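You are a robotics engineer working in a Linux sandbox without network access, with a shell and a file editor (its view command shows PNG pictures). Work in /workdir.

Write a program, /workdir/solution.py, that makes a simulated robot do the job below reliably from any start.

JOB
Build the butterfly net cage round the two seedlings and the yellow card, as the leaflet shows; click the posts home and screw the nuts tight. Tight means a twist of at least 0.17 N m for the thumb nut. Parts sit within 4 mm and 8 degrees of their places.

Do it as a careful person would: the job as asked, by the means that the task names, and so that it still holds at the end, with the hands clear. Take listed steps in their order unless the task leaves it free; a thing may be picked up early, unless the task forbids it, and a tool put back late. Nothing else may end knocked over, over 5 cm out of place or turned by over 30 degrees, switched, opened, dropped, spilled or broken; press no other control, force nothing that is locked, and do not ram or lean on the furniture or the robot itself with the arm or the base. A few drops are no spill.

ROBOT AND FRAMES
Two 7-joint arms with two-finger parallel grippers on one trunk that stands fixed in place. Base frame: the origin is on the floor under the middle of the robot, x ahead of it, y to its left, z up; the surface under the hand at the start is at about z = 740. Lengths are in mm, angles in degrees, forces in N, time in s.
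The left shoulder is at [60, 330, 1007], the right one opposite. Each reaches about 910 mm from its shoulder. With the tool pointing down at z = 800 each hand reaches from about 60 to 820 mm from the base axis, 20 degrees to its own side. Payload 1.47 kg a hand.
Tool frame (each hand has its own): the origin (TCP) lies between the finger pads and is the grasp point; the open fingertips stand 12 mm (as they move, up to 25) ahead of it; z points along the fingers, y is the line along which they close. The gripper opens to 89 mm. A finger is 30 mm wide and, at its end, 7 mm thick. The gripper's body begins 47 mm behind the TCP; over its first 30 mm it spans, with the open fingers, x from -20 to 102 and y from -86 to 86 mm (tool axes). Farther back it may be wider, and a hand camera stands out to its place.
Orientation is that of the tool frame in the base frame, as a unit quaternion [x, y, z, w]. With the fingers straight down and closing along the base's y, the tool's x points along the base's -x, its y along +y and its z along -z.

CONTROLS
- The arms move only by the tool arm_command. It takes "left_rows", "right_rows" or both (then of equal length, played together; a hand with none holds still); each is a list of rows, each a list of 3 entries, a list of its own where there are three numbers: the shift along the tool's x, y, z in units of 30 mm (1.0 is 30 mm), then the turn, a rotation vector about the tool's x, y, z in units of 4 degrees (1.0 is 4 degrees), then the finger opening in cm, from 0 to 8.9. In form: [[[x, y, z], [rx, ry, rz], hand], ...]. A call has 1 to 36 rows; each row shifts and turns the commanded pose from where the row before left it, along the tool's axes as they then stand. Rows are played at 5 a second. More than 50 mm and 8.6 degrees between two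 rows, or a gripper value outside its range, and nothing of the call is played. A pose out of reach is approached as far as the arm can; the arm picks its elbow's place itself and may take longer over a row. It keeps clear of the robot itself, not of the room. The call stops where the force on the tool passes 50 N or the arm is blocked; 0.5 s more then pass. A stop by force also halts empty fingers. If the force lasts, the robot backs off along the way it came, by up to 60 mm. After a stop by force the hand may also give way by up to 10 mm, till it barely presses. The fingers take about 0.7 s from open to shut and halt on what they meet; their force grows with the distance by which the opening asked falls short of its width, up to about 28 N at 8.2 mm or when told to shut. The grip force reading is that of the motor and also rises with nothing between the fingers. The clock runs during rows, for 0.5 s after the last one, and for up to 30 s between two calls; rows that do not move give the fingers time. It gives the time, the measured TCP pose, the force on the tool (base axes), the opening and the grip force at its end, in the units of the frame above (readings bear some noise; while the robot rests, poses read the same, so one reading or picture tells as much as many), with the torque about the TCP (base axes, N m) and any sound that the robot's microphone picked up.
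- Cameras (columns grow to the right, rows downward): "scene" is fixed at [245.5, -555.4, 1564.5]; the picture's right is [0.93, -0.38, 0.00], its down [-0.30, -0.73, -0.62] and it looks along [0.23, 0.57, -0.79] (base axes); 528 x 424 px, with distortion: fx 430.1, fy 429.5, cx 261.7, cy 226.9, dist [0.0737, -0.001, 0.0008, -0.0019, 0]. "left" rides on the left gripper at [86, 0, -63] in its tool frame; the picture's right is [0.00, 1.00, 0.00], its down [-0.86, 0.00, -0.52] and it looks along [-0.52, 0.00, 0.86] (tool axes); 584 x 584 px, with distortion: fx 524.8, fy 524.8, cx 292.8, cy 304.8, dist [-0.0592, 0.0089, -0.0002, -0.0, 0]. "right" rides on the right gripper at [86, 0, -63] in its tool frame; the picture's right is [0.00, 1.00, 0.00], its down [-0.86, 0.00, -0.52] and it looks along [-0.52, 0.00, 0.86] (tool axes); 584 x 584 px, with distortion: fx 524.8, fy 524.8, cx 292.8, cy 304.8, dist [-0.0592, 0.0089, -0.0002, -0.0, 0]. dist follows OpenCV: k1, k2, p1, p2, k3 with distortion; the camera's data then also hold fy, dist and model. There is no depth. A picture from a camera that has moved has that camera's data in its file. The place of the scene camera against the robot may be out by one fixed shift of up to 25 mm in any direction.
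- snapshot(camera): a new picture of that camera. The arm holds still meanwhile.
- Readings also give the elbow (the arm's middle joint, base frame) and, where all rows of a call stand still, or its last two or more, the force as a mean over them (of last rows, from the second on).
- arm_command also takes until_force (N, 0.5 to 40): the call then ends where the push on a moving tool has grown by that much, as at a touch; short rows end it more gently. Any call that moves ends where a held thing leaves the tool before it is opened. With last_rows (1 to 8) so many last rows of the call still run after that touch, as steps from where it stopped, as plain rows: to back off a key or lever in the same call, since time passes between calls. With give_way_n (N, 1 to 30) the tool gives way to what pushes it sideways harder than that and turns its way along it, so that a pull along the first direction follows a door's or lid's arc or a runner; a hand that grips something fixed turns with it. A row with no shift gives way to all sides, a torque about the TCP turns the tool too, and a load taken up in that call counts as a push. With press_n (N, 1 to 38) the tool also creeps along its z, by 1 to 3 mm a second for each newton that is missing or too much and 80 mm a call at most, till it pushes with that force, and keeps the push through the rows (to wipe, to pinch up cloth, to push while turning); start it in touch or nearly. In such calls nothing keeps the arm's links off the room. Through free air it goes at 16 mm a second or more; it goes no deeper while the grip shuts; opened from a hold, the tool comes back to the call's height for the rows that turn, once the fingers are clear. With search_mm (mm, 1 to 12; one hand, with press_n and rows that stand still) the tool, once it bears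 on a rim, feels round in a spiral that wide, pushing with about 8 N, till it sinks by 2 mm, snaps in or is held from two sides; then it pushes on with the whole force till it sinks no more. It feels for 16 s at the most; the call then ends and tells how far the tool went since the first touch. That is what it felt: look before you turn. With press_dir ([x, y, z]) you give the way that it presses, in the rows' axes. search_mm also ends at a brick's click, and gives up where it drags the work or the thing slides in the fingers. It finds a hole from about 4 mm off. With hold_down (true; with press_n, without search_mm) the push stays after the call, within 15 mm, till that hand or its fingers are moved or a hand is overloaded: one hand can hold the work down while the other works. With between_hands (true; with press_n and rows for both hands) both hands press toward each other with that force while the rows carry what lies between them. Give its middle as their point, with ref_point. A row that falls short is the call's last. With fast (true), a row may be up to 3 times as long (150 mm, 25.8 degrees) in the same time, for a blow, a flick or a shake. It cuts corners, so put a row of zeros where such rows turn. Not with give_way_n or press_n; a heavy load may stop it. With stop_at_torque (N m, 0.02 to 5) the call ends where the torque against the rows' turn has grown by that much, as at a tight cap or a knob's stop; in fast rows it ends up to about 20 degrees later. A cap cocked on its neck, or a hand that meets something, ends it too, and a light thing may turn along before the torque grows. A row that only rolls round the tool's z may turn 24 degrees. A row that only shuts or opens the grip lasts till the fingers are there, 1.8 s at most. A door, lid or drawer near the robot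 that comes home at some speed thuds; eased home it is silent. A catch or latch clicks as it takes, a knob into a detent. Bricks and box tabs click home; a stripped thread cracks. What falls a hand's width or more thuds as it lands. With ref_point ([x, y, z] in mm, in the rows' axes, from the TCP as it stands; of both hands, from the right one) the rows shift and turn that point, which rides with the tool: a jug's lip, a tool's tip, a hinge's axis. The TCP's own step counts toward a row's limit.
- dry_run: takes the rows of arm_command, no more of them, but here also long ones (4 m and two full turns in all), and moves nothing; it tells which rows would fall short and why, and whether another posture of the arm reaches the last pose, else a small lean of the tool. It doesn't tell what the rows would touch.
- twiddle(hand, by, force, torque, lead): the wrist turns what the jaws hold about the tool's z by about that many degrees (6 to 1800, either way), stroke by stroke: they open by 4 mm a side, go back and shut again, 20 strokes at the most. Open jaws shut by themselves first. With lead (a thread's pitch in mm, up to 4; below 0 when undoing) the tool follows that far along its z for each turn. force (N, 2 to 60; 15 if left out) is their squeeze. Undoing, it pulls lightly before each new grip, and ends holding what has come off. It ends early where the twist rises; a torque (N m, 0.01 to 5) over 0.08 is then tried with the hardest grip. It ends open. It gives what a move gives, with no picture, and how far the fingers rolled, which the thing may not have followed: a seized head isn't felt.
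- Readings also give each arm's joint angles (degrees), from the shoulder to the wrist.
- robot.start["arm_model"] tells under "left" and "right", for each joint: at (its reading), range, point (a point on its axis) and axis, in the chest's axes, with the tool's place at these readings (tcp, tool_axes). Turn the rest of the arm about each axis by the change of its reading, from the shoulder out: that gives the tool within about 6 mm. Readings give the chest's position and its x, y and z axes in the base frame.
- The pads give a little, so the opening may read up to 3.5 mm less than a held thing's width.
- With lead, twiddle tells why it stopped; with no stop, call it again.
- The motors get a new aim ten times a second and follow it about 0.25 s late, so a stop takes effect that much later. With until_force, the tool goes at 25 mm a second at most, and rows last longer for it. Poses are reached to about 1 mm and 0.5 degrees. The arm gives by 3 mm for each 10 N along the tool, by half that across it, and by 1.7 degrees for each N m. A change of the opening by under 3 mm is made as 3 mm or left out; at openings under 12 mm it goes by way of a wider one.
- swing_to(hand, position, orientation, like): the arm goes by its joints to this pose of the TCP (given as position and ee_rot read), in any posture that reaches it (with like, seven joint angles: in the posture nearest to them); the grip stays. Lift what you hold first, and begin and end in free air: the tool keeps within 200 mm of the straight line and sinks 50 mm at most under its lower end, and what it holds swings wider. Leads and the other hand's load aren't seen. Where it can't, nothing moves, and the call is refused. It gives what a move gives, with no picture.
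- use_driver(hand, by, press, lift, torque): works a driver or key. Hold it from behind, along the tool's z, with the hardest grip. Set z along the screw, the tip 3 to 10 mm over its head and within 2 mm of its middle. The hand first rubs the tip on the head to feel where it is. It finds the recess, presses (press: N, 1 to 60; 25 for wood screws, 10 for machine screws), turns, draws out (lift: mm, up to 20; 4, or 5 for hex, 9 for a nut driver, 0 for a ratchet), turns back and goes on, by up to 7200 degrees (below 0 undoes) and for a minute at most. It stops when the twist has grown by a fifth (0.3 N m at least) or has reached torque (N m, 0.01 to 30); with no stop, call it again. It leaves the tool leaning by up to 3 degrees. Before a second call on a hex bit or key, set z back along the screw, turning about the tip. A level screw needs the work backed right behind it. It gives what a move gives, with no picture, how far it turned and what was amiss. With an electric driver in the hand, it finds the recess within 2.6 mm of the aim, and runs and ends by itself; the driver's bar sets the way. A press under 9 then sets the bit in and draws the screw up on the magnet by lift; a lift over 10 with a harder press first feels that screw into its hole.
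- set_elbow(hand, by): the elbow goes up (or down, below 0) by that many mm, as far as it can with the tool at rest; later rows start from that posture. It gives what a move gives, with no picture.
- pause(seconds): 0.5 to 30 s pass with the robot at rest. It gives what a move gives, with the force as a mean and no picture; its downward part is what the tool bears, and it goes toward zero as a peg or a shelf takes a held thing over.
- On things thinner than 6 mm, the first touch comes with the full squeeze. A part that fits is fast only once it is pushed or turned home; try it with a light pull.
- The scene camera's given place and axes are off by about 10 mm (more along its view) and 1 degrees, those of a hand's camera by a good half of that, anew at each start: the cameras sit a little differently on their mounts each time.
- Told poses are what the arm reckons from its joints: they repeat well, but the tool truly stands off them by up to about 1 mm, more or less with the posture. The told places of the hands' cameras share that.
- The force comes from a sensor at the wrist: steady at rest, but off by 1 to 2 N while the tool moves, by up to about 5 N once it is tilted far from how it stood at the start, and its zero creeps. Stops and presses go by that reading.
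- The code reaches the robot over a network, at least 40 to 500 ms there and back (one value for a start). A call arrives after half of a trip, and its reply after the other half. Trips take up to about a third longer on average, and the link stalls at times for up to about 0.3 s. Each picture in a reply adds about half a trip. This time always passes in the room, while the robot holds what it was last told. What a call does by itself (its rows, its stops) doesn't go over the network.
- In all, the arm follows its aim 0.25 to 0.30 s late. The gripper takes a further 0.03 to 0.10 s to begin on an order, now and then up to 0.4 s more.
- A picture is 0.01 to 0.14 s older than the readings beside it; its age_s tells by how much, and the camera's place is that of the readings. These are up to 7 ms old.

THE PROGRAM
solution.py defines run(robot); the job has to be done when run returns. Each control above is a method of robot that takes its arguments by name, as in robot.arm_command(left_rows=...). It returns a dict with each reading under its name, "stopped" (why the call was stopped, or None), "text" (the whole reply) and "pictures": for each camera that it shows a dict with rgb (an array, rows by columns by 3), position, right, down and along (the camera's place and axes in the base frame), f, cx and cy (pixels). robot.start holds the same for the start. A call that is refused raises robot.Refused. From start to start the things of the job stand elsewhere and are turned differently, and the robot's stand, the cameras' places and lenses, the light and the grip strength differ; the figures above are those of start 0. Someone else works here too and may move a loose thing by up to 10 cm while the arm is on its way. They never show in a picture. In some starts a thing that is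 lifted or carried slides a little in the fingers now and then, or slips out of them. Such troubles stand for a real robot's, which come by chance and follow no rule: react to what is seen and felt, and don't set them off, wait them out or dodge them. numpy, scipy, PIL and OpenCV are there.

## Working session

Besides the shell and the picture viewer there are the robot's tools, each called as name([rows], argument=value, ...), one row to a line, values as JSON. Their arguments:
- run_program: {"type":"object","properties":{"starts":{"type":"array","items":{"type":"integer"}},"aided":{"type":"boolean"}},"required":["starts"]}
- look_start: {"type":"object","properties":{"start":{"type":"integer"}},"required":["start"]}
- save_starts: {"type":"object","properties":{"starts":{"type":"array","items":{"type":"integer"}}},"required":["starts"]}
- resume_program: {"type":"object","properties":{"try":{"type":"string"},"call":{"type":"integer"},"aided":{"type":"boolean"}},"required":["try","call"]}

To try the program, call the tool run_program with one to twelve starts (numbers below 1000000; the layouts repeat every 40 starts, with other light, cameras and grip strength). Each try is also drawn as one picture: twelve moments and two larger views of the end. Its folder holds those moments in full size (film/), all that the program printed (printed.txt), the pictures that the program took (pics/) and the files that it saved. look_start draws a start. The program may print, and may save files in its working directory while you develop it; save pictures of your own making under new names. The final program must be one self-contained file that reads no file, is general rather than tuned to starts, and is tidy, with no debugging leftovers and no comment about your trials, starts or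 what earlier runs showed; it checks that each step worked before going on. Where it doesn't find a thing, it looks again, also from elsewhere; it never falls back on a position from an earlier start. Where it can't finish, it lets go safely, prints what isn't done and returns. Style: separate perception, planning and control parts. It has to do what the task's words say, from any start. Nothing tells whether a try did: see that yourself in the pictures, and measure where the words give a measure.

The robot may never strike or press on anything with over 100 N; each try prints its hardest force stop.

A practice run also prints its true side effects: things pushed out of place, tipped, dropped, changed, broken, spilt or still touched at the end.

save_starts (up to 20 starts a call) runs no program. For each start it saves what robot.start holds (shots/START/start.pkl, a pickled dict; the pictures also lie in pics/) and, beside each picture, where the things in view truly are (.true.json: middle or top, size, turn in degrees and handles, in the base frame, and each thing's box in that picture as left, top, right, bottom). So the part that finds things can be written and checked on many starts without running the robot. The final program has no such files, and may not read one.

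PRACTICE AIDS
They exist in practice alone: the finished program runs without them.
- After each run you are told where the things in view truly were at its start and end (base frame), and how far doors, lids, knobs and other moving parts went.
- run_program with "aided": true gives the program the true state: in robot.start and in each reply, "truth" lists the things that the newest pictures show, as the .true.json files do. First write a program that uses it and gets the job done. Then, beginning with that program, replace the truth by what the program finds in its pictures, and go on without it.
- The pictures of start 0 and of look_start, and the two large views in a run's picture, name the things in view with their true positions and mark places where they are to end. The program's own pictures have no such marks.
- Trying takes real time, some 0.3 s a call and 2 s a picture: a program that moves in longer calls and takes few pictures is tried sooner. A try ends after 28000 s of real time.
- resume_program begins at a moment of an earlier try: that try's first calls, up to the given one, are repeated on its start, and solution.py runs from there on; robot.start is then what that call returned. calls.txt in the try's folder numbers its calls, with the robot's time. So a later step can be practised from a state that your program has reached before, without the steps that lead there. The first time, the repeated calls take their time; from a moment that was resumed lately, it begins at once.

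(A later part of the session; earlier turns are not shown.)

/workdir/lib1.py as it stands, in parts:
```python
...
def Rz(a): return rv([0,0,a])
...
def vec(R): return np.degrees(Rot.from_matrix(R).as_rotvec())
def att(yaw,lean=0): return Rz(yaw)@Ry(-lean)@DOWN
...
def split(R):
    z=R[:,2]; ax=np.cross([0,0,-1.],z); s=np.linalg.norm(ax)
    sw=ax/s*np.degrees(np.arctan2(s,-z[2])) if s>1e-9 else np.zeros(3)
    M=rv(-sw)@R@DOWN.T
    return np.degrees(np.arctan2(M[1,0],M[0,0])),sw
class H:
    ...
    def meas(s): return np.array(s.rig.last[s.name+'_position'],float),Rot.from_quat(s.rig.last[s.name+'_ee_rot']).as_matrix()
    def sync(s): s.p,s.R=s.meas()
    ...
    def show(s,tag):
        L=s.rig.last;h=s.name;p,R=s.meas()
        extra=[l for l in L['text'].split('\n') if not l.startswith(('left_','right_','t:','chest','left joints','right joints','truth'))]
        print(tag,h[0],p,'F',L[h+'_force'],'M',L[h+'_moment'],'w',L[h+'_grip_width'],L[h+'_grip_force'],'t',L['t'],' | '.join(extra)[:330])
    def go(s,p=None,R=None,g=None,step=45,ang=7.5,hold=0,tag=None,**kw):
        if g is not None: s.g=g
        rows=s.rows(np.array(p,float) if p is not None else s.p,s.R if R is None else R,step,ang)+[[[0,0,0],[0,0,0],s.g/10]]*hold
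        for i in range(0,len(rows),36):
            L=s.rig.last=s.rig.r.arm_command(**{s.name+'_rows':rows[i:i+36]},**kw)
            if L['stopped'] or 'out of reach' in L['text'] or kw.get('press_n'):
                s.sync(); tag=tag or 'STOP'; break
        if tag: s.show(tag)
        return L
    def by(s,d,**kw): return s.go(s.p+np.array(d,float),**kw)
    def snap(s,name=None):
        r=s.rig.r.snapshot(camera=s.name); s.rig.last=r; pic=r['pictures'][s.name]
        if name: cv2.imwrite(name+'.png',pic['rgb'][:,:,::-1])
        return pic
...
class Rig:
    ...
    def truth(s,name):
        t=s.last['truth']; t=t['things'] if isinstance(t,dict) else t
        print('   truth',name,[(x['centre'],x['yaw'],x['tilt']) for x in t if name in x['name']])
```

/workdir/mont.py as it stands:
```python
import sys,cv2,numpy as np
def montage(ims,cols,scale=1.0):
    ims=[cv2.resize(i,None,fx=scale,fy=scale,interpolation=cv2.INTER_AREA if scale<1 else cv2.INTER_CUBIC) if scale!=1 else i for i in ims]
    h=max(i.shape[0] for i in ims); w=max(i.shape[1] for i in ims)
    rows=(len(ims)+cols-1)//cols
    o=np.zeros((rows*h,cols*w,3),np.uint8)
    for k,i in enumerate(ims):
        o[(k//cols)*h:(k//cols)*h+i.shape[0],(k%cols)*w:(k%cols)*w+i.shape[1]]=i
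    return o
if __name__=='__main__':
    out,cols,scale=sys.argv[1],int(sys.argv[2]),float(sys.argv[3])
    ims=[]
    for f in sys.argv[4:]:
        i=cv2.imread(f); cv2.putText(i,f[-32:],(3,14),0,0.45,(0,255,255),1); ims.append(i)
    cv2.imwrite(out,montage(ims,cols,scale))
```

resume_program(try="runs/007_start0", call=74, aided=true)

```text
start 0: the program ran to its end; ended at 215 s after 48 calls; force stops 0; side effects: none; picture: runs/008_start0/film.png
truly, at the start (base frame, mm): yellow pest card middle [489.0, -385.0, 789.0], turned -90.0 degrees; cauliflower seedling middle [439.0, 170.0, 794.0], turned -90.0 degrees; cauliflower seedling middle [370.0, 54.0, 794.0], turned 178.0 degrees; long net panel middle [629.0, -290.0, 799.0], turned -90.0 degrees; long net panel middle [574.0, -290.0, 799.0], turned -90.0 degrees; short net panel middle [519.0, -255.0, 799.0], turned -90.0 degrees; short net panel middle [464.0, -255.0, 799.0], turned -90.0 degrees; net roof middle [579.0, 255.0, 771.0], turned -90.0 degrees; corner post middle [379.0, -190.0, 814.0], turned -90.0 degrees; corner post middle [379.0, -255.0, 814.0], turned -90.0 degrees; corner post middle [379.0, -320.0, 814.0], turned -90.0 degrees; corner post middle [379.0, -385.0, 814.0], turned -90.0 degrees; thumb nut middle [348.0, 418.0, 751.0], turned -13.0 degrees; thumb nut middle [394.0, 392.0, 757.0], turned -23.0 degrees; thumb nut middle [342.0, 187.0, 757.0], turned 1.0 degrees; cage base middle [514.0, -20.0, 759.0], turned -90.0 degrees
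truly, at the end (base frame, mm): yellow pest card middle [511.0, -15.0, 794.0], turned 0.0 degrees; cauliflower seedling middle [510.0, 29.0, 799.0], turned -90.0 degrees; cauliflower seedling middle [510.0, -65.0, 799.0], turned 177.0 degrees; long net panel middle [626.0, -290.0, 799.0], turned -90.0 degrees; long net panel middle [571.0, -290.0, 799.0], turned -90.0 degrees; short net panel middle [516.0, -255.0, 799.0], turned -90.0 degrees; short net panel middle [461.0, -255.0, 799.0], turned -90.0 degrees; net roof middle [578.0, 255.0, 771.0], turned -90.0 degrees; corner post middle [571.0, -113.0, 820.0], turned -90.0 degrees; corner post middle [452.0, 77.0, 820.0], turned -91.0 degrees; corner post middle [451.0, -113.0, 821.0], turned -90.0 degrees; cage base middle [511.0, -18.0, 759.0], turned -90.0 degrees; cage board middle [492.0, -20.0, 756.0], turned -90.0 degrees; leaflet middle [800.0, -55.0, 873.0], turned -92.0 degrees
814.0], -90.0, 0), ([379.0, -385.0, 814.0], -90.0, 0)]
   truth base [([516.0, -20.0, 759.0], -90.0, 0)]
hover r [453.6  72.6 861.2] F [-0.1, -0.5, -0.2] M [0.0, -0.05, 0.0] w 22.0 28.1 t 164.1 
down r [452.9  73.3 861.5] F [0.7, -0.3, 0.8] M [0.02, -0.06, 0.0] w 22.0 28.0 t 165.3 stopped in row 3 (right hand): the force on the tool changed by as much as was asked; the commanded pose now lies on the row's line, as far along as the tool got
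search r [452.1  72.3 848.6] F [-0.8, -1.5, 0.5] M [0.18, -0.28, -0.01] w 22.0 27.9 t 168.0 the right tool went since the first touch: [-0.7, -0.9, -0.7] | heard: snap | stopped in row 3 (right hand): it sank and bears again, or is held from two sides; the commanded pose is now the measured one
open r [452.3  72.4 848.5] F [-0.2, 0.0, 0.2] M [0.01, -0.01, 0.0] w 40.0 0.0 t 169.2 
   truth post [([572.0, -114.0, 820.0], -90.0, 0), ([572.0, 76.0, 820.0], -90.0, 0), ([452.0, 76.0, 820.0], -90.0, 0), ([376.0, -384.0, 814.0], -90.0, 0)]
   truth base [([512.0, -19.0, 759.0], -90.0, 0)]
touch r [452.8  73.3 893.3] F [0.1, -0.2, 0.2] M [0.05, 0.03, 0.0] w 11.2 0.1 t 173.5 stopped in row 6 (right hand): the force on the tool changed by as much as was asked; the commanded pose now lies on the row's line, as far along as the tool got
push r [454.7  72.  893.4] F [-3.4, -7.6, 23.6] M [-0.04, 0.32, 0.06] w 11.6 1.1 t 178.4 
   truth post [([572.0, -113.0, 820.0], -90.0, 0), ([572.0, 77.0, 820.0], -90.0, 0), ([452.0, 77.0, 820.0], -90.0, 0), ([376.0, -384.0, 814.0], -90.0, 0)]
   truth base [([512.0, -18.0, 759.0], -90.0, 0)]
hover r [ 455.4 -115.8  881.3] F [-0.3, -0.1, -0.3] M [0.02, -0.04, 0.0] w 22.0 27.4 t 196.5 
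down r [ 455.5 -115.7  874.6] F [-0.2, 0.3, 0.0] M [-0.07, -0.01, 0.0] w 22.0 27.7 t 199.2 stopped in row 10 (right hand): the force on the tool changed by as much as was asked; the commanded pose now lies on the row's line, as far along as the tool got
search r [ 452.8 -112.6  863.6] F [-0.5, 0.0, 2.2] M [-0.03, 0.0, 0.0] w 22.0 27.7 t 212.2 the right tool went since the first touch: [-3.5, 3.1, -11.1] | stopped in row 3 (right hand): it sank and bears again, or is held from two sides; the commanded pose is now the measured one
open r [ 452.5 -112.4  862.4] F [-0.1, 0.0, -0.2] M [-0.01, 0.01, 0.0] w 40.0 0.0 t 213.2 
   truth post [([571.0, -113.0, 820.0], -90.0, 0), ([572.0, 77.0, 820.0], -91.0, 0), ([452.0, 77.0, 820.0], -91.0, 0), ([451.0, -113.0, 821.0], -90.0, 0)]
   truth base [([511.0, -18.0, 759.0], -90.0, 0)]
```

```bash
cd /workdir; R=runs/008_start0; head -12 $R/printed.txt | cut -c1-270;  python3 mont.py v/m.png 5 0.66 $R/{a,b,c,d,e}.png
```

```text
hover r [575.6  75.1 881.3] F [-0.2, 0.4, -0.6] M [-0.06, -0.02, 0.0] w 22.0 27.5 t 136.1 
down r [575.9  75.1 864.2] F [0.0, -0.2, 0.7] M [-0.05, 0.09, 0.01] w 22.0 27.6 t 141.0 stopped in row 21 (right hand): the force on the tool changed by as much as was asked; the commanded pose now lies on the row's line, as far along as the tool got
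press gw r [575.   75.  862.7] F [-0.1, -0.5, 26.5] M [-0.02, 0.02, -0.01] w 22.0 27.7 t 144.3 heard: snap
open r [575.   75.1 862.2] F [0.3, 0.4, 0.0] M [-0.04, 0.06, 0.0] w 40.0 0.0 t 145.8 
   truth post [([576.0, -114.0, 820.0], -90.0, 0), ([575.0, 76.0, 820.0], -90.0, 0), ([379.0, -320.0, 814.0], -90.0, 0), ([379.0, -385.0, 814.0], -90.0, 0)]
   truth base [([516.0, -20.0, 759.0], -90.0, 0)]
hover r [453.6  72.6 861.2] F [-0.1, -0.5, -0.2] M [0.0, -0.05, 0.0] w 22.0 28.1 t 164.1 
down r [452.9  73.3 861.5] F [0.7, -0.3, 0.8] M [0.02, -0.06, 0.0] w 22.0 28.0 t 165.3 stopped in row 3 (right hand): the force on the tool changed by as much as was asked; the commanded pose now lies on the row's line, as far along as the tool got
search r [452.1  72.3 848.6] F [-0.8, -1.5, 0.5] M [0.18, -0.28, -0.01] w 22.0 27.9 t 168.0 the right tool went since the first touch: [-0.7, -0.9, -0.7] | heard: snap | stopped in row 3 (right hand): it sank and bears again, or is held from two sides; the commanded pos
open r [452.3  72.4 848.5] F [-0.2, 0.0, 0.2] M [0.01, -0.01, 0.0] w 40.0 0.0 t 169.2 
   truth post [([572.0, -114.0, 820.0], -90.0, 0), ([572.0, 76.0, 820.0], -90.0, 0), ([452.0, 76.0, 820.0], -90.0, 0), ([376.0, -384.0, 814.0], -90.0, 0)]
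   truth base [([512.0, -19.0, 759.0], -90.0, 0)]
```

View /workdir/v/m.png

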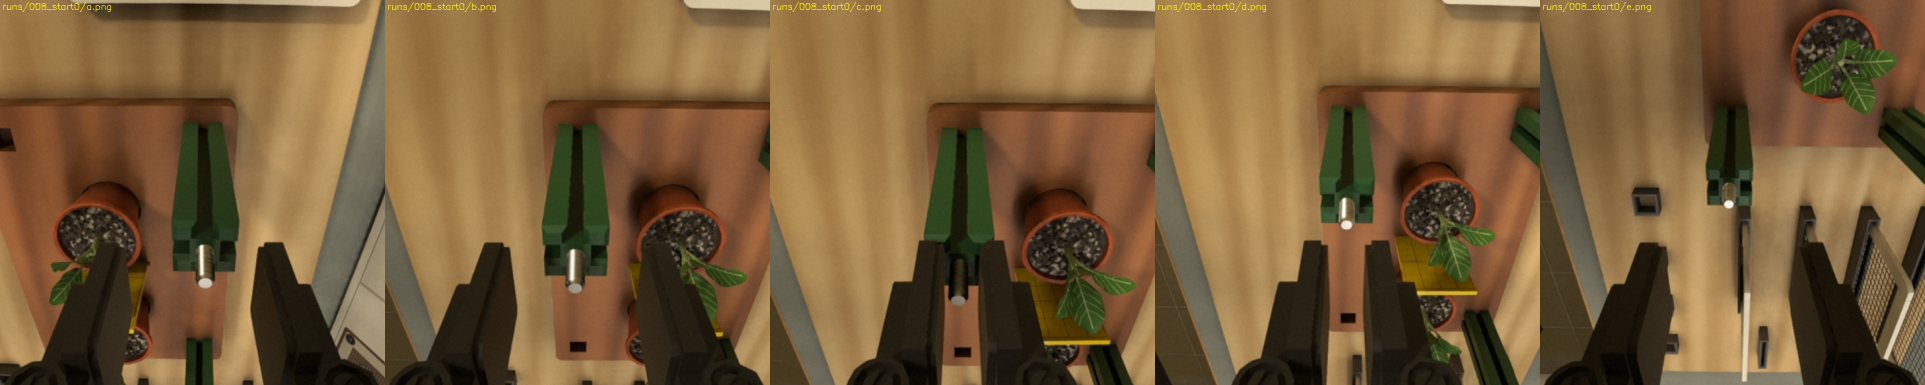

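```bash
cd /workdir; tail -1 runs/008_start0/calls.txt; python3 - <<'E'
s=open('lib1.py').read()
s=s.replace("""        if tag: s.show(tag)
""","""        else:
            p,R=s.meas()
            if np.linalg.norm(L[s.name+'_force'])<3 and (np.linalg.norm(p-s.p)>2.5 or np.linalg.norm(vec(R@s.R.T))>0.6):
                print('   resync',np.round(p-s.p,1),np.round(vec(R@s.R.T),1)); s.sync()
        if tag: s.show(tag)
""").replace("extra)[:330]","extra).replace('the commanded pose now lies on the row\\'s line, as far along as the tool got','').replace('the force on the tool changed by as much as was asked','felt')[:330]")
open('lib1.py','w').write(s)
E
cat lib1.py > solution.py; cat >> solution.py <<'E'
def run(robot):
    g=Rig(robot); L,R=g.L,g.R
    bx,by=511.3,-18
    R.go([bx-60,by-95,905],att(-90),g=11,hold=2,tag='above')
    R.by([0,0,-20],step=1.5,until_force=3,tag='touch')
    R.go(hold=12,press_n=36,give_way_n=1.5,tag='press gw')
    R.go(hold=2,tag='still')
    R.by([0,0,1],tag='up1')
    R.by([0,0,30],tag='up30')
    R.by([0,0,30],tag='up30')
    R.snap('a');g.truth('post'); g.truth('base')
    for i,((x,y),(tx,ty),yaw,off) in enumerate((((461,-255),(0,95),0,0),((516,-255),(0,-95),0,1.2),((571,-290),(60,0),-90,0),((626,-290),(-60,0),-90,1.2))):
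        R.go([R.p[0],R.p[1],1000]); R.go([x,y,1000],att(-90),g=28); R.go([x,y,890]); R.go([x,y,858],step=15,hold=2,tag='at panel'); R.snap('p%d_0'%i)
        R.go(g=0,tag='shut'); R.by([0,0,30],step=8,tag='lift'); R.by([0,0,120])
        R.go([bx+tx,by+ty,1008],att(yaw)); R.go([bx+tx+off,by+ty+off,984],hold=2,tag='hover'); R.snap('p%d_1'%i); g.truth('panel')
        R.by([0,0,-25],step=1.5,until_force=4,tag='in'); R.snap('p%d_2'%i)
        R.go([R.p[0],R.p[1],870],step=5,until_force=5,tag='down');g.truth('panel')
        R.go(g=25); R.by([0,0,80]); R.snap('p%d_3'%i); g.truth('panel'); g.truth('base')
    R.go([400,-330,1060],att(-45))
    L.go([578,255,950],att(90),g=50); L.go([578,255,793],step=20,hold=1,tag='at knob'); L.snap('r0')
    L.go(g=0,tag='shut'); L.by([0,0,30],step=8,tag='lift'); L.by([0,0,130]); L.go([bx,by,953]); L.go([bx,by,925],hold=2,tag='hover'); L.snap('r1'); g.truth('roof')
    L.by([0,0,-30],step=1.5,until_force=4,tag='in'); L.snap('r2'); g.truth('roof')
    L.go(g=50); L.by([0,0,100]); L.snap('r3'); g.truth('roof'); g.truth('base')
E
```

```text
122 214.5 s snapshot
```

resume_program(try="runs/008_start0", call=122, aided=true)

```text
start 0: the program ran to its end; ended at 337 s after 91 calls; force stops 0; side effects: none; picture: runs/009_start0/film.png
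truly, at the start (base frame, mm): yellow pest card middle [489.0, -385.0, 789.0], turned -90.0 degrees; cauliflower seedling middle [439.0, 170.0, 794.0], turned -90.0 degrees; cauliflower seedling middle [370.0, 54.0, 794.0], turned 178.0 degrees; long net panel middle [629.0, -290.0, 799.0], turned -90.0 degrees; long net panel middle [574.0, -290.0, 799.0], turned -90.0 degrees; short net panel middle [519.0, -255.0, 799.0], turned -90.0 degrees; short net panel middle [464.0, -255.0, 799.0], turned -90.0 degrees; net roof middle [579.0, 255.0, 771.0], turned -90.0 degrees; corner post middle [379.0, -190.0, 814.0], turned -90.0 degrees; corner post middle [379.0, -255.0, 814.0], turned -90.0 degrees; corner post middle [379.0, -320.0, 814.0], turned -90.0 degrees; corner post middle [379.0, -385.0, 814.0], turned -90.0 degrees; thumb nut middle [348.0, 418.0, 751.0], turned -13.0 degrees; thumb nut middle [394.0, 392.0, 757.0], turned -23.0 degrees; thumb nut middle [342.0, 187.0, 757.0], turned 1.0 degrees; cage base middle [514.0, -20.0, 759.0], turned -90.0 degrees
truly, at the end (base frame, mm): yellow pest card middle [547.0, -64.0, 794.0], turned -25.0 degrees; cauliflower seedling middle [565.0, -22.0, 799.0], turned -113.0 degrees; cauliflower seedling middle [524.0, -106.0, 800.0], turned 152.0 degrees; long net panel middle [420.0, 21.0, 762.0], turned -60.0 degrees; long net panel middle [388.0, 72.0, 761.0], turned -60.0 degrees; short net panel middle [538.0, -140.0, 813.0], turned 40.0 degrees; short net panel middle [578.0, 108.0, 752.0], turned -23.0 degrees; net roof middle [553.0, -36.0, 877.0], turned -97.0 degrees; corner post middle [641.0, -4.0, 820.0], turned -115.0 degrees; corner post middle [532.0, 47.0, 819.0], turned -115.0 degrees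; thumb nut middle [442.0, 366.0, 757.0], turned -46.0 degrees; thumb nut middle [348.0, 417.0, 751.0], turned -15.0 degrees; thumb nut middle [395.0, 389.0, 757.0], turned -23.0 degrees; thumb nut middle [342.0, 184.0, 757.0], turned 1.0 degrees; cage base middle [547.0, -65.0, 759.0], turned -115.0 degrees; cage board middle [493.0, -24.0, 756.0], turned -90.0 degrees
0, 813.0], 63.0, 27), ([522.0, 109.0, 796.0], -78.0, 90)]
in r [571.3 -19.1 972.5] F [0.5, 0.2, 0.5] M [-0.05, 0.01, 0.0] w 4.0 25.5 t 289.0 stopped in row 12 (right hand): felt; 
down r [571.6 -19.  972.5] F [-0.1, 0.1, 0.5] M [-0.03, 0.02, 0.01] w 4.0 25.5 t 290.4 stopped in row 3 (right hand): felt; 
   truth panel [([626.0, -290.0, 799.0], -90.0, 0), ([572.0, -20.0, 915.0], -90.0, 0), ([530.0, -100.0, 813.0], 63.0, 27), ([522.0, 109.0, 796.0], -78.0, 90)]
   truth panel [([626.0, -290.0, 799.0], -90.0, 0), ([572.0, -20.0, 915.0], -90.0, 1), ([530.0, -100.0, 813.0], 63.0, 27), ([522.0, 109.0, 796.0], -78.0, 90)]
   truth base [([508.0, -20.0, 759.0], -92.0, 0)]
at panel r [ 624.6 -289.8  858.7] F [0.1, 0.6, -0.1] M [-0.08, 0.02, 0.0] w 28.0 0.0 t 299.4 
shut r [ 624.9 -289.8  858.9] F [1.0, 0.5, -0.1] M [-0.07, -0.04, -0.07] w 4.0 25.7 t 300.9 
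lift r [ 624.8 -289.9  888.7] F [0.1, 0.0, -0.3] M [0.01, 0.03, 0.0] w 4.0 26.2 t 302.4 
hover r [452.2 -15.9 983.8] F [-0.1, 0.0, -0.2] M [0.01, -0.01, 0.0] w 4.0 25.8 t 309.0 
   truth panel [([452.0, -16.0, 924.0], -90.0, 0), ([572.0, -20.0, 915.0], -90.0, 1), ([530.0, -100.0, 813.0], 63.0, 27), ([522.0, 109.0, 796.0], -78.0, 90)]
in r [452.4 -15.8 974.3] F [0.0, 0.2, 0.8] M [-0.06, 0.07, 0.02] w 4.0 25.6 t 311.8 stopped in row 9 (right hand): felt; 
down r [452.4 -15.4 974.1] F [-0.3, 0.0, 1.0] M [-0.07, 0.07, 0.02] w 4.0 25.7 t 313.2 stopped in row 2 (right hand): felt; 
   truth panel [([452.0, -16.0, 915.0], -90.0, 1), ([568.0, -19.0, 915.0], -90.0, 2), ([530.0, -100.0, 813.0], 63.0, 28), ([522.0, 110.0, 796.0], -78.0, 90)]
   truth panel [([453.0, -16.0, 915.0], -90.0, 1), ([569.0, -20.0, 915.0], -90.0, 2), ([530.0, -100.0, 813.0], 63.0, 27), ([522.0, 110.0, 796.0], -78.0, 90)]
   truth base [([508.0, -20.0, 759.0], -92.0, 0)]
at knob l [577.4 255.8 794. ] F [-0.2, -0.4, 0.0] M [0.06, -0.02, -0.01] w 49.6 0.1 t 323.9 
shut l [577.3 255.9 793.7] F [-0.3, -0.3, -0.1] M [0.04, -0.03, -0.02] w 24.8 27.5 t 325.4 
lift l [577.1 255.6 823.6] F [-0.3, -0.4, -0.7] M [0.06, -0.04, -0.02] w 24.8 27.6 t 326.8 
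hover l [510.1 -16.4 925.6] F [-0.3, -0.6, -0.1] M [0.13, -0.03, 0.0] w 24.8 27.8 t 331.9 
   truth roof [([510.0, -16.0, 902.0], -89.0, 7)]
in l [511.4 -16.8 917.7] F [-0.1, -0.2, 0.4] M [0.0, 0.03, 0.0] w 24.8 27.8 t 334.5 stopped in row 9 (left hand): felt; 
   truth roof [([512.0, -16.0, 895.0], -89.0, 0)]
   truth roof [([553.0, -37.0, 878.0], -97.0, 15)]
   truth base [([547.0, -65.0, 759.0], -115.0, 0)]
```

```bash
cd /workdir; R=runs/009_start0; head -36 $R/printed.txt | cut -c1-200; tail -6 $R/printed.txt | cut -c1-300;  python3 mont.py v/m.png 5 0.66 $R/p0_{0,1,2,3}.png $R/p1_{1,2}.png $R/p2_{0,1,2,3}.png $R/p3_{1,2}.png $R/r{0,1,2}.png
```

```text
above r [ 451.6 -113.3  904.6] F [0.0, 0.4, 0.1] M [-0.06, 0.01, 0.0] w 11.2 0.1 t 216.1 
touch r [ 451.7 -112.8  894.6] F [0.1, 0.1, 0.7] M [0.01, 0.02, 0.0] w 11.2 0.1 t 218.6 stopped in row 9 (right hand): felt; 
press gw r [ 453.3 -112.8  892.9] F [-0.3, -0.3, 36.2] M [-0.06, 0.08, 0.01] w 10.0 2.0 t 222.4 heard: snap
still r [ 453.4 -112.7  892.9] F [-0.4, -0.2, 36.2] M [-0.07, 0.08, 0.01] w 10.0 1.3 t 223.7 
up1 r [ 453.3 -112.8  892.9] F [0.5, 0.5, 33.8] M [-0.04, 0.06, 0.0] w 10.0 1.3 t 224.6 
   resync [ -7.6  -4.  -23.7] [-1.3  1.8  0.2]
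up30 r [ 445.7 -116.8  900.2] F [0.1, 0.2, -0.7] M [-0.03, 0.03, 0.0] w 10.8 0.1 t 226.0 
up30 r [ 445.6 -117.4  930.5] F [-0.1, -0.2, -0.6] M [0.03, 0.02, 0.0] w 10.8 0.0 t 226.9 
   truth post [([565.0, -117.0, 820.0], -92.0, 0), ([571.0, 73.0, 820.0], -92.0, 0), ([451.0, 76.0, 820.0], -92.0, 0), ([446.0, -114.0, 820.0], -92.0, 0)]
   truth base [([508.0, -20.0, 759.0], -92.0, 0)]
at panel r [ 460.7 -255.3  857.3] F [0.2, 0.3, -0.1] M [-0.05, 0.05, 0.0] w 27.6 0.0 t 232.7 
shut r [ 460.7 -255.3  857.4] F [0.1, 0.4, -0.1] M [-0.05, 0.02, 0.0] w 4.0 25.6 t 234.2 
lift r [ 460.6 -254.6  888.3] F [0.3, 0.6, -0.3] M [-0.09, 0.06, 0.0] w 4.0 25.8 t 235.7 
hover r [512.   76.8 984.5] F [0.0, 0.1, -0.4] M [-0.01, 0.01, 0.0] w 4.0 25.4 t 241.4 
   truth panel [([626.0, -290.0, 799.0], -90.0, 0), ([571.0, -290.0, 799.0], -90.0, 0), ([517.0, -255.0, 799.0], -90.0, 0), ([511.0, 77.0, 927.0], 0.0, 0)]
in r [512.3  77.1 975.7] F [0.2, 0.1, 0.2] M [0.01, -0.01, 0.01] w 4.0 25.4 t 244.3 stopped in row 10 (right hand): felt; 
down r [512.2  76.9 975.6] F [0.2, 0.6, 0.7] M [-0.04, -0.02, 0.01] w 4.0 25.4 t 245.7 stopped in row 3 (right hand): felt; 
   truth panel [([626.0, -290.0, 799.0], -90.0, 0), ([571.0, -290.0, 799.0], -90.0, 0), ([517.0, -255.0, 799.0], -90.0, 0), ([511.0, 77.0, 917.0], 0.0, 0)]
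   truth panel [([626.0, -290.0, 799.0], -90.0, 0), ([571.0, -290.0, 799.0], -90.0, 0), ([517.0, -255.0, 799.0], -90.0, 0), ([522.0, 109.0, 796.0], -78.0, 90)]
   truth base [([508.0, -20.0, 759.0], -92.0, 0)]
at panel r [ 514.9 -255.   857.6] F [0.2, 0.2, -0.2] M [-0.03, 0.05, 0.0] w 28.0 0.1 t 255.6 
shut r [ 515.2 -255.1  857.8] F [1.0, 0.2, -0.2] M [-0.02, -0.03, -0.06] w 4.0 25.5 t 257.1 
lift r [ 515.1 -255.4  887.5] F [0.0, 0.1, -0.4] M [0.0, 0.02, 0.0] w 4.0 24.9 t 258.6 
hover r [ 512.1 -111.4  983.5] F [-0.1, 0.3, -0.4] M [-0.04, 0.01, 0.0] w 4.0 25.5 t 264.2 
   truth panel [([626.0, -290.0, 799.0], -90.0, 0), ([571.0, -290.0, 799.0], -90.0, 0), ([512.0, -112.0, 925.0], 0.0, 0), ([522.0, 109.0, 796.0], -78.0, 90)]
in r [ 512.8 -111.5  975.8] F [0.6, 0.1, 0.5] M [-0.01, 0.06, -0.01] w 4.0 26.1 t 266.8 stopped in row 8 (right hand): felt; 
down r [ 513.  -111.3  975.8] F [0.1, 0.1, 1.2] M [-0.02, -0.03, 0.0] w 4.0 24.9 t 268.2 stopped in row 2 (right hand): felt; 
   truth panel [([626.0, -290.0, 799.0], -90.0, 0), ([571.0, -290.0, 799.0], -90.0, 0), ([512.0, -112.0, 918.0], 0.0, 0), ([522.0, 109.0, 796.0], -78.0, 90)]
   resync [0. 0. 0.] [-0.   0.   0.7]
   truth panel [([626.0, -290.0, 799.0], -90.0, 0), ([571.0, -290.0, 799.0], -90.0, 0), ([511.0, -109.0, 892.0], -1.0, 50), ([522.0, 109.0, 796.0], -78.0, 90)]
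   truth base [([508.0, -20.0, 759.0], -92.0, 0)]
   resync [-1.7 -1.5  0. ] [ 0.2  0.2 -0.6]
at panel r [ 571.1 -289.2  856.8] F [0.2, 0.1, 0.1] M [-0.01, 0.05, 0.0] w 28.0 0.1 t 277.9 
shut r [ 571.2 -289.2  856.9] F [0.4, 0.2, 0.2] M [-0.02, -0.01, 0.03] w 4.0 25.7 t 279.5 
lift r [ 571.1 -289.5  887.1] F [0.2, 0.4, -0.5] M [-0.05, 0.04, -0.01] w 4.0 25.0 t 281.0 
   resync [-1.5  1.8 -1.4] [0.2 0.  0.4]
hover l [510.1 -16.4 925.6] F [-0.3, -0.6, -0.1] M [0.13, -0.03, 0.0] w 24.8 27.8 t 331.9 
   truth roof [([510.0, -16.0, 902.0], -89.0, 7)]
in l [511.4 -16.8 917.7] F [-0.1, -0.2, 0.4] M [0.0, 0.03, 0.0] w 24.8 27.8 t 334.5 stopped in row 9 (left hand): felt; 
   truth roof [([512.0, -16.0, 895.0], -89.0, 0)]
   truth roof [([553.0, -37.0, 878.0], -97.0, 15)]
   truth base [([547.0, -65.0, 759.0], -115.0, 0)]
```

View /workdir/v/m.png

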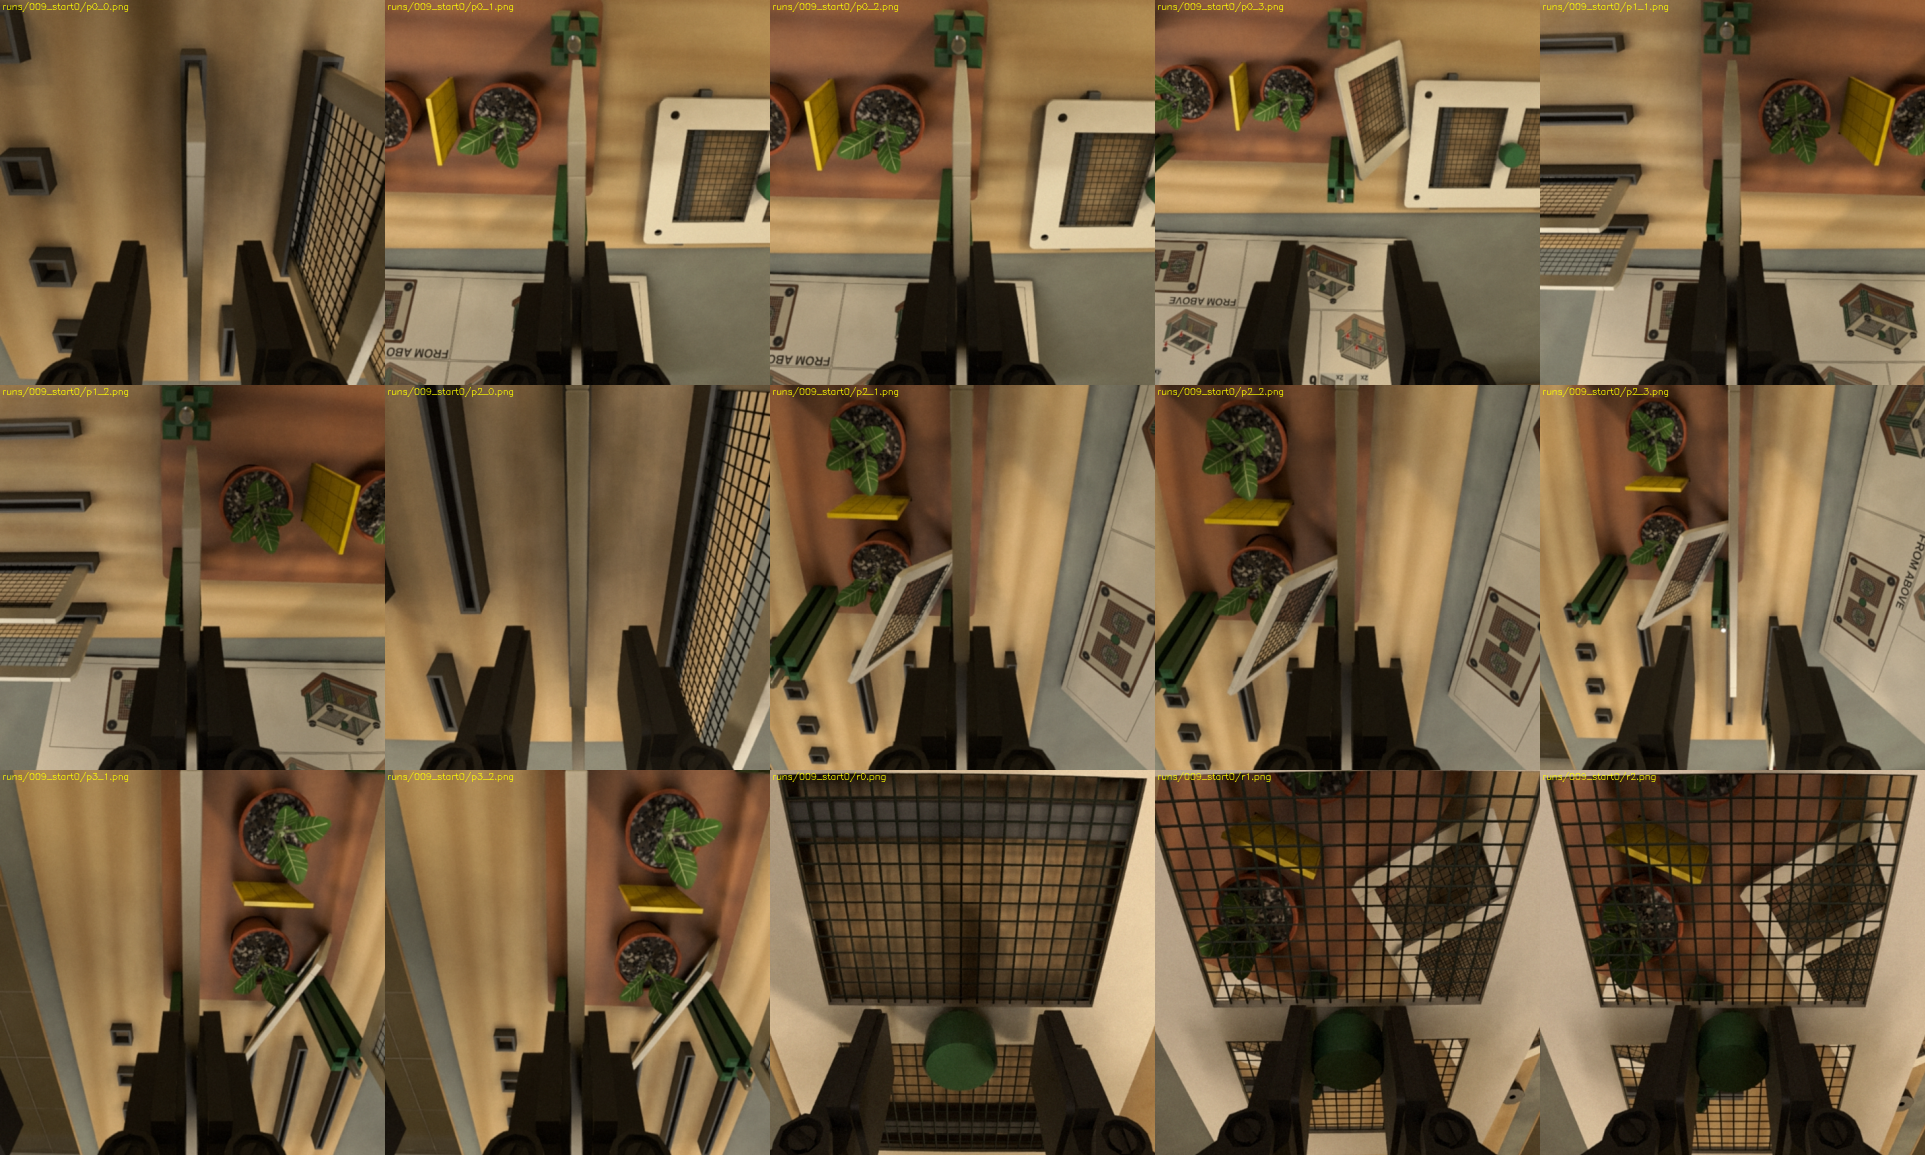

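```bash
cd /workdir; cat lib1.py > solution.py; cat >> solution.py <<'E'
def things(g,name):
    t=g.last['truth']; t=t['things'] if isinstance(t,dict) else t
    return [x for x in t if name in x['name']]
def base(g):
    P=np.array([x['centre'][:2] for x in things(g,'post')]); c=P.mean(0); d=P-c
    n=np.sign(d)*[60,95]; a=np.degrees(np.arctan2(np.sum(n[:,0]*d[:,1]-n[:,1]*d[:,0]),np.sum(n*d)))
    print('   base',len(P),c,round(a,2)); return np.array([*c,0]),a
def run(robot):
    g=Rig(robot); L,R=g.L,g.R
    bx,by=511.3,-18
    R.go([bx-60,by-95,905],att(-90),g=11,hold=2,tag='above')
    R.by([0,0,-20],step=1.5,until_force=3,tag='touch')
    R.go(hold=12,press_n=36,give_way_n=1.5,tag='press gw')
    R.go(hold=10,press_n=1,give_way_n=1.0,tag='unload')
    R.by([0,0,30],tag='up30')
    R.by([0,0,30],tag='up30')
    R.go([bx-80,by,1030],att(0)); R.snap('a');g.truth('post'); c,a=base(g)
    for i,((x,y),(tx,ty),yaw,off) in enumerate((((461,-255),(0,95),0,0),((516,-255),(0,-95),0,1.5),((571,-290),(60,0),-90,0),((626,-290),(-60,0),-90,1.5))):
        R.go([R.p[0],R.p[1],1000]); R.go([x,y,1000],att(-90),g=28); R.go([x,y,890]); R.go([x,y,858],step=15,hold=2)
        R.go(g=0); R.by([0,0,30],step=8); R.by([0,0,120])
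        t=c+Rz(a)@[tx,ty,0]
        R.go(t+[0,0,1008],att(yaw+a)); R.go(t+[off,off,984],hold=2,tag='hover'); R.snap('p%d_1'%i); g.truth('panel')
        L_=R.by([0,0,-25],step=1.5,until_force=4,tag='in')
        L_=R.go([R.p[0],R.p[1],870],step=5,until_force=5,tag='down')
        if R.p[2]>885: return
        R.go(g=25); R.by([0,0,80]); R.go([bx-80,by,1030],att(0)); R.snap('p%d_3'%i); g.truth('panel'); c,a=base(g)
    R.go([400,-330,1060],att(-45))
    L.go([578,255,950],att(90),g=50); L.go([578,255,793],step=20,hold=1,tag='at knob'); L.snap('r0')
    L.go(g=0,tag='shut'); L.by([0,0,30],step=8,tag='lift'); L.by([0,0,130]); L.go(c+[0,0,953],att(90+a)); L.go(c+[0,0,925],hold=2,tag='hover'); L.snap('r1'); g.truth('roof')
    L.by([0,0,-30],step=1.5,until_force=4,tag='in'); L.snap('r2'); g.truth('roof')
    L.go(g=50); L.by([0,0,100]); L.snap('r3'); g.truth('roof'); g.truth('base')
E
```

```text
(no output)
```

resume_program(try="runs/008_start0", call=122, aided=true)

```text
start 0: the program ran to its end; ended at 365 s after 87 calls; force stops 0; side effects: none; picture: runs/010_start0/film.png
truly, at the start (base frame, mm): yellow pest card middle [489.0, -385.0, 789.0], turned -90.0 degrees; cauliflower seedling middle [439.0, 170.0, 794.0], turned -90.0 degrees; cauliflower seedling middle [370.0, 54.0, 794.0], turned 178.0 degrees; long net panel middle [629.0, -290.0, 799.0], turned -90.0 degrees; long net panel middle [574.0, -290.0, 799.0], turned -90.0 degrees; short net panel middle [519.0, -255.0, 799.0], turned -90.0 degrees; short net panel middle [464.0, -255.0, 799.0], turned -90.0 degrees; net roof middle [579.0, 255.0, 771.0], turned -90.0 degrees; corner post middle [379.0, -190.0, 814.0], turned -90.0 degrees; corner post middle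 [379.0, -255.0, 814.0], turned -90.0 degrees; corner post middle [379.0, -320.0, 814.0], turned -90.0 degrees; corner post middle [379.0, -385.0, 814.0], turned -90.0 degrees; thumb nut middle [348.0, 418.0, 751.0], turned -13.0 degrees; thumb nut middle [394.0, 392.0, 757.0], turned -23.0 degrees; thumb nut middle [342.0, 187.0, 757.0], turned 1.0 degrees; cage base middle [514.0, -20.0, 759.0], turned -90.0 degrees
truly, at the end (base frame, mm): yellow pest card middle [509.0, -15.0, 794.0], turned -1.0 degrees; cauliflower seedling middle [510.0, 28.0, 799.0], turned -91.0 degrees; cauliflower seedling middle [508.0, -65.0, 799.0], turned 177.0 degrees; long net panel middle [450.0, -17.0, 817.0], turned -91.0 degrees; long net panel middle [569.0, -19.0, 818.0], turned -91.0 degrees; short net panel middle [511.0, 77.0, 817.0], turned -1.0 degrees; net roof middle [511.0, -16.0, 896.0], turned -91.0 degrees; corner post middle [572.0, 75.0, 820.0], turned -91.0 degrees; corner post middle [452.0, 78.0, 820.0], turned -91.0 degrees; thumb nut middle [441.0, 370.0, 757.0], turned -46.0 degrees; thumb nut middle [348.0, 419.0, 751.0], turned -12.0 degrees; thumb nut middle [394.0, 393.0, 757.0], turned -23.0 degrees; thumb nut middle [341.0, 188.0, 757.0], turned 1.0 degrees; cage base middle [510.0, -19.0, 759.0], turned -91.0 degrees; cage board middle [492.0, -19.0, 756.0], turned -90.0 degrees; leaflet middle [800.0, -55.0, 873.0], turned -92.0 degrees
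0, 0)]
in r [ 508.8 -112.6  958.4] F [0.0, 0.0, -0.2] M [0.0, 0.01, 0.0] w 4.0 25.8 t 278.3 
down r [ 509.4 -113.1  876.2] F [-0.1, -0.1, 0.3] M [-0.02, -0.03, -0.01] w 4.0 25.9 t 282.8 stopped in row 18 (right hand): felt; 
   truth panel [([627.0, -290.0, 799.0], -90.0, 0), ([572.0, -290.0, 799.0], -90.0, 0), ([508.0, -113.0, 817.0], -1.0, 0), ([511.0, 77.0, 817.0], -1.0, 0)]
   base 4 [510. -19.] -1.13
hover r [569.7 -20.3 983.4] F [-0.2, 0.1, -0.7] M [-0.01, -0.01, 0.0] w 4.0 25.8 t 300.9 
   truth panel [([627.0, -290.0, 799.0], -90.0, 0), ([570.0, -19.0, 926.0], -91.0, 0), ([508.0, -113.0, 817.0], -1.0, 0), ([511.0, 77.0, 817.0], -1.0, 0)]
in r [569.7 -20.1 958.2] F [0.3, 0.0, 0.0] M [-0.04, 0.07, 0.0] w 4.0 25.3 t 305.2 
down r [570.  -19.9 875.2] F [0.3, 0.0, 0.1] M [-0.06, 0.03, 0.01] w 4.0 25.2 t 309.8 stopped in row 18 (right hand): felt; 
   truth panel [([627.0, -290.0, 799.0], -90.0, 0), ([570.0, -19.0, 817.0], -91.0, 0), ([508.0, -113.0, 817.0], -1.0, 0), ([511.0, 77.0, 817.0], -1.0, 0)]
   base 4 [510. -19.] -1.13
hover r [450.6 -16.8 983.3] F [0.3, 0.3, -0.5] M [-0.03, 0.05, 0.0] w 4.0 25.2 t 330.3 
   truth panel [([451.0, -16.0, 925.0], -91.0, 0), ([570.0, -19.0, 817.0], -91.0, 0), ([508.0, -113.0, 817.0], -1.0, 0), ([511.0, 77.0, 817.0], -1.0, 0)]
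in r [450.  -17.1 969.4] F [0.6, -0.4, -0.4] M [0.01, 0.14, 0.01] w 4.0 25.7 t 333.4 stopped in row 11 (right hand): felt; 
down r [450.4 -16.9 875.1] F [-0.6, -0.3, 1.1] M [-0.06, 0.04, 0.04] w 4.0 24.8 t 338.3 stopped in row 20 (right hand): felt; 
   truth panel [([450.0, -17.0, 817.0], -91.0, 0), ([569.0, -19.0, 818.0], -91.0, 0), ([507.0, -113.0, 818.0], -1.0, 0), ([511.0, 77.0, 817.0], -1.0, 0)]
   base 4 [510.  -18.5] -1.27
   resync [-1.2  2.4  1. ] [ 0.1 -0.2 -0.2]
   resync [ 0.2 -2.2 -1.5] [0.  0.2 0. ]
at knob l [578.2 252.8 791.5] F [0.1, -0.6, 0.3] M [0.09, 0.02, -0.01] w 49.6 0.1 t 351.9 
shut l [578.2 252.8 791.5] F [-0.2, -0.5, 0.2] M [0.08, -0.02, -0.01] w 24.8 27.4 t 353.4 
lift l [578.  253.5 821.5] F [-0.3, -0.4, -0.7] M [0.06, -0.03, -0.01] w 24.8 27.8 t 354.9 
hover l [510.4 -17.5 925.4] F [-0.3, -0.5, -0.2] M [0.07, -0.04, -0.01] w 24.8 27.9 t 359.5 
   truth roof [([511.0, -15.0, 905.0], -91.0, 0)]
in l [511.1 -17.9 916.8] F [-0.3, -0.6, 0.5] M [0.14, -0.1, -0.01] w 24.8 28.3 t 362.4 stopped in row 10 (left hand): felt; 
   truth roof [([511.0, -16.0, 896.0], -91.0, 0)]
   truth roof [([511.0, -16.0, 896.0], -91.0, 0)]
   truth base [([510.0, -19.0, 759.0], -91.0, 0)]
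```

```bash
cd /workdir; head -6 runs/010_start0/printed.txt | cut -c1-200; tail -8 runs/010_start0/calls.txt; cat lib1.py > solution.py; cat >> solution.py <<'E'
def run(robot):
    g=Rig(robot); L,R=g.L,g.R
    L.g=0
    c=np.array([510,-18.7,0]);a=-1.2
    L.by([-0.8,-3,0],hold=2,tag='hover'); L.snap('r1'); g.truth('roof')
    L.by([0,0,-30],step=1.5,until_force=4,tag='in'); L.snap('r2'); g.truth('roof')
    L.go(g=50); L.by([0,0,100]); L.snap('r3'); g.truth('roof'); g.truth('base')
    for i,((x,y),(sx,sy)) in enumerate((((341.5,187.5),(-1,1)),)):
        L.go([x,y,1000],att(90),g=50); L.go([x,y,830],hold=2); L.go([x,y,779],step=20,hold=2,tag='at nut'); L.snap('n0')
        L.go(g=0,tag='shut'); L.by([0,0,170]); t=c+Rz(a)@[60*sx,95*sy,0]
        L.go(t+[0,0,950],hold=2); L.go(t+[0,0,919],hold=2,tag='hover'); L.snap('n1'); g.truth('nut')
        L.by([0,0,-25],step=1,until_force=3,tag='in'); L.snap('n2'); g.truth('nut')
        L.go(hold=5,press_n=4,give_way_n=1,tag='press'); g.truth('nut')
        for k in range(6):
            L.rig.last=L.rig.r.arm_command(left_rows=[[[0,0,0],[0,0,-5 if k==0 else 5],0]]*(3 if k==0 else 2),press_n=4,stop_at_torque=0.3); L.sync(); L.show('turn'); print(split(L.R)[0],g.last["left joints allow a turn about the tool's z of"])
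            if k==3: break
        L.snap('n3'); g.truth('nut')
        for k in range(3):
            g.last=robot.twiddle(hand='left',by=360,force=15,torque=0.25,lead=1.0); L.sync(); L.show('twiddle'); print(g.last['text'][-400:]); L.snap('n4_%d'%k); g.truth('nut')
E
```

```text
above r [ 451.6 -113.2  904.4] F [-0.1, 0.5, 0.0] M [-0.07, 0.0, 0.0] w 11.2 0.1 t 216.1 
touch r [ 451.3 -113.   894.6] F [-0.4, 0.1, 0.4] M [0.0, -0.03, 0.0] w 11.2 0.1 t 218.6 stopped in row 9 (right hand): felt; 
press gw r [ 451.8 -112.8  893.1] F [0.3, 0.4, 34.0] M [0.0, 0.09, 0.02] w 11.6 0.8 t 221.8 heard: snap
unload r [ 447.2 -114.3  894. ] F [0.1, 0.5, 0.1] M [-0.05, 0.01, 0.0] w 10.8 0.0 t 224.7 
up30 r [ 446.8 -114.   923.8] F [-0.1, 0.3, -0.4] M [-0.04, 0.01, 0.0] w 10.8 0.0 t 225.8 
up30 r [ 447.  -114.6  953.7] F [0.2, 0.1, -0.1] M [-0.02, 0.05, 0.01] w 10.8 0.0 t 226.6 
202 358.3 s arm_command
203 359.5 s arm_command
204 359.7 s snapshot
205 362.4 s arm_command
206 362.5 s snapshot
207 363.9 s arm_command
208 365.2 s arm_command
209 365.3 s snapshot
```

resume_program(try="runs/010_start0", call=203, aided=true)

```text
start 0: the program ran to its end; ended at 479 s after 30 calls; force stops 0; side effects: none; picture: runs/011_start0/film.png
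truly, at the start (base frame, mm): yellow pest card middle [489.0, -385.0, 789.0], turned -90.0 degrees; cauliflower seedling middle [439.0, 170.0, 794.0], turned -90.0 degrees; cauliflower seedling middle [370.0, 54.0, 794.0], turned 178.0 degrees; long net panel middle [629.0, -290.0, 799.0], turned -90.0 degrees; long net panel middle [574.0, -290.0, 799.0], turned -90.0 degrees; short net panel middle [519.0, -255.0, 799.0], turned -90.0 degrees; short net panel middle [464.0, -255.0, 799.0], turned -90.0 degrees; net roof middle [579.0, 255.0, 771.0], turned -90.0 degrees; corner post middle [379.0, -190.0, 814.0], turned -90.0 degrees; corner post middle [379.0, -255.0, 814.0], turned -90.0 degrees; corner post middle [379.0, -320.0, 814.0], turned -90.0 degrees; corner post middle [379.0, -385.0, 814.0], turned -90.0 degrees; thumb nut middle [348.0, 418.0, 751.0], turned -13.0 degrees; thumb nut middle [394.0, 392.0, 757.0], turned -23.0 degrees; thumb nut middle [342.0, 187.0, 757.0], turned 1.0 degrees; cage base middle [514.0, -20.0, 759.0], turned -90.0 degrees
truly, at the end (base frame, mm): yellow pest card middle [508.0, -14.0, 794.0], turned -1.0 degrees; cauliflower seedling middle [509.0, 30.0, 799.0], turned -91.0 degrees; cauliflower seedling middle [507.0, -64.0, 799.0], turned 176.0 degrees; long net panel middle [449.0, -15.0, 817.0], turned -91.0 degrees; long net panel middle [568.0, -18.0, 817.0], turned -91.0 degrees; short net panel middle [510.0, 79.0, 817.0], turned -1.0 degrees; net roof middle [578.0, 255.0, 771.0], turned -90.0 degrees; corner post middle [571.0, 76.0, 820.0], turned -92.0 degrees; corner post middle [451.0, 79.0, 820.0], turned -92.0 degrees; thumb nut middle [441.0, 370.0, 757.0], turned -46.0 degrees; thumb nut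 middle [348.0, 419.0, 751.0], turned -12.0 degrees; thumb nut middle [394.0, 393.0, 757.0], turned -23.0 degrees; thumb nut middle [451.0, 79.0, 880.0], turned -122.0 degrees; cage base middle [509.0, -17.0, 759.0], turned -91.0 degrees; cage board middle [492.0, -19.0, 756.0], turned -90.0 degrees; leaflet middle [800.0, -55.0, 873.0], turned -92.0 degrees
 t 390.9 
   truth nut [([441.0, 370.0, 757.0], -46.0, 0), ([394.0, 393.0, 757.0], -23.0, 0), ([452.0, 78.0, 884.0], 1.0, 0)]
turn l [451.6  77.7 905. ] F [0.1, -0.1, 0.5] M [0.05, 0.02, -0.03] w 24.8 28.2 t 392.2 stopped in row 3 (left hand): the torque grew by the amount asked; the commanded pose is now the measured one
123.28207310773993 [150.0, -200.0]
turn l [451.2  77.5 904.9] F [-3.7, 1.7, 5.2] M [0.07, 0.09, 0.01] w 24.8 27.9 t 393.3 
82.86754140129949 [110.0, -240.0]
turn l [451.   77.6 904.5] F [-3.8, 1.3, 3.3] M [0.01, -0.02, 0.02] w 24.8 27.9 t 394.4 
42.92212716669547 [70.0, -280.0]
turn l [451.2  78.1 904.4] F [-3.5, 1.2, 3.7] M [0.01, 0.02, 0.02] w 24.8 27.7 t 395.5 
3.0932205871692577 [30.0, -320.0]
   truth nut [([452.0, 78.0, 883.0], -125.0, 0)]
twiddle l [451.2  79.  903.4] F [0.1, -0.5, 0.2] M [0.07, 0.02, -0.01] w 37.6 0.0 t 423.1 fingers rolled: 360.0 | strokes: 3
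 0.002, -0.001]
right_force: [-0.3, -0.1, 0.2]
right_mean force: [-0.26, -0.11, 0.12]
right_moment: [0.02, -0.03, 0.0]
right_grip_width: 24.8
right_grip_force: 0.1
right_joint angles: [18.3, -28.1, -14.5, 127.3, -6.6, 80.0, -128.7]
right_elbow: [-23.9, -371.9, 1289.0]
chest position: [0.1, 0.1, 1007.3]
chest axes: [[1.0, 0.0, 0.0], [0.0, 1.0, 0.0], [0.0, 0.0, 1.0]]
fingers rolled: 360.0
strokes: 3
   truth nut [([451.0, 79.0, 882.0], -124.0, 0)]
twiddle l [451.2  79.5 901.9] F [-0.1, -0.4, 0.2] M [0.06, -0.01, -0.01] w 37.6 0.1 t 451.1 fingers rolled: 360.0 | strokes: 3
, 0.002, -0.001]
right_force: [-0.4, 0.0, -0.1]
right_mean force: [-0.29, 0.04, -0.06]
right_moment: [0.0, -0.05, 0.0]
right_grip_width: 24.8
right_grip_force: 0.0
right_joint angles: [18.3, -28.1, -14.5, 127.3, -6.6, 80.0, -128.7]
right_elbow: [-23.9, -371.9, 1289.0]
chest position: [0.1, 0.1, 1007.3]
chest axes: [[1.0, 0.0, 0.0], [0.0, 1.0, 0.0], [0.0, 0.0, 1.0]]
fingers rolled: 360.0
strokes: 3
   truth nut [([451.0, 79.0, 881.0], -123.0, 0)]
twiddle l [451.3  79.6 901.1] F [0.0, -0.4, 0.1] M [0.06, 0.0, -0.01] w 37.6 0.1 t 479.1 fingers rolled: 360.0 | strokes: 3
925, 0.002, -0.001]
right_force: [0.0, 0.0, 0.1]
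right_mean force: [0.13, 0.11, 0.13]
right_moment: [0.0, 0.02, -0.01]
right_grip_width: 24.8
right_grip_force: 0.0
right_joint angles: [18.3, -28.1, -14.5, 127.3, -6.6, 80.0, -128.7]
right_elbow: [-23.9, -371.9, 1289.0]
chest position: [0.1, 0.1, 1007.3]
chest axes: [[1.0, 0.0, 0.0], [0.0, 1.0, 0.0], [0.0, 0.0, 1.0]]
fingers rolled: 360.0
strokes: 3
   truth nut [([451.0, 79.0, 880.0], -122.0, 0)]
```

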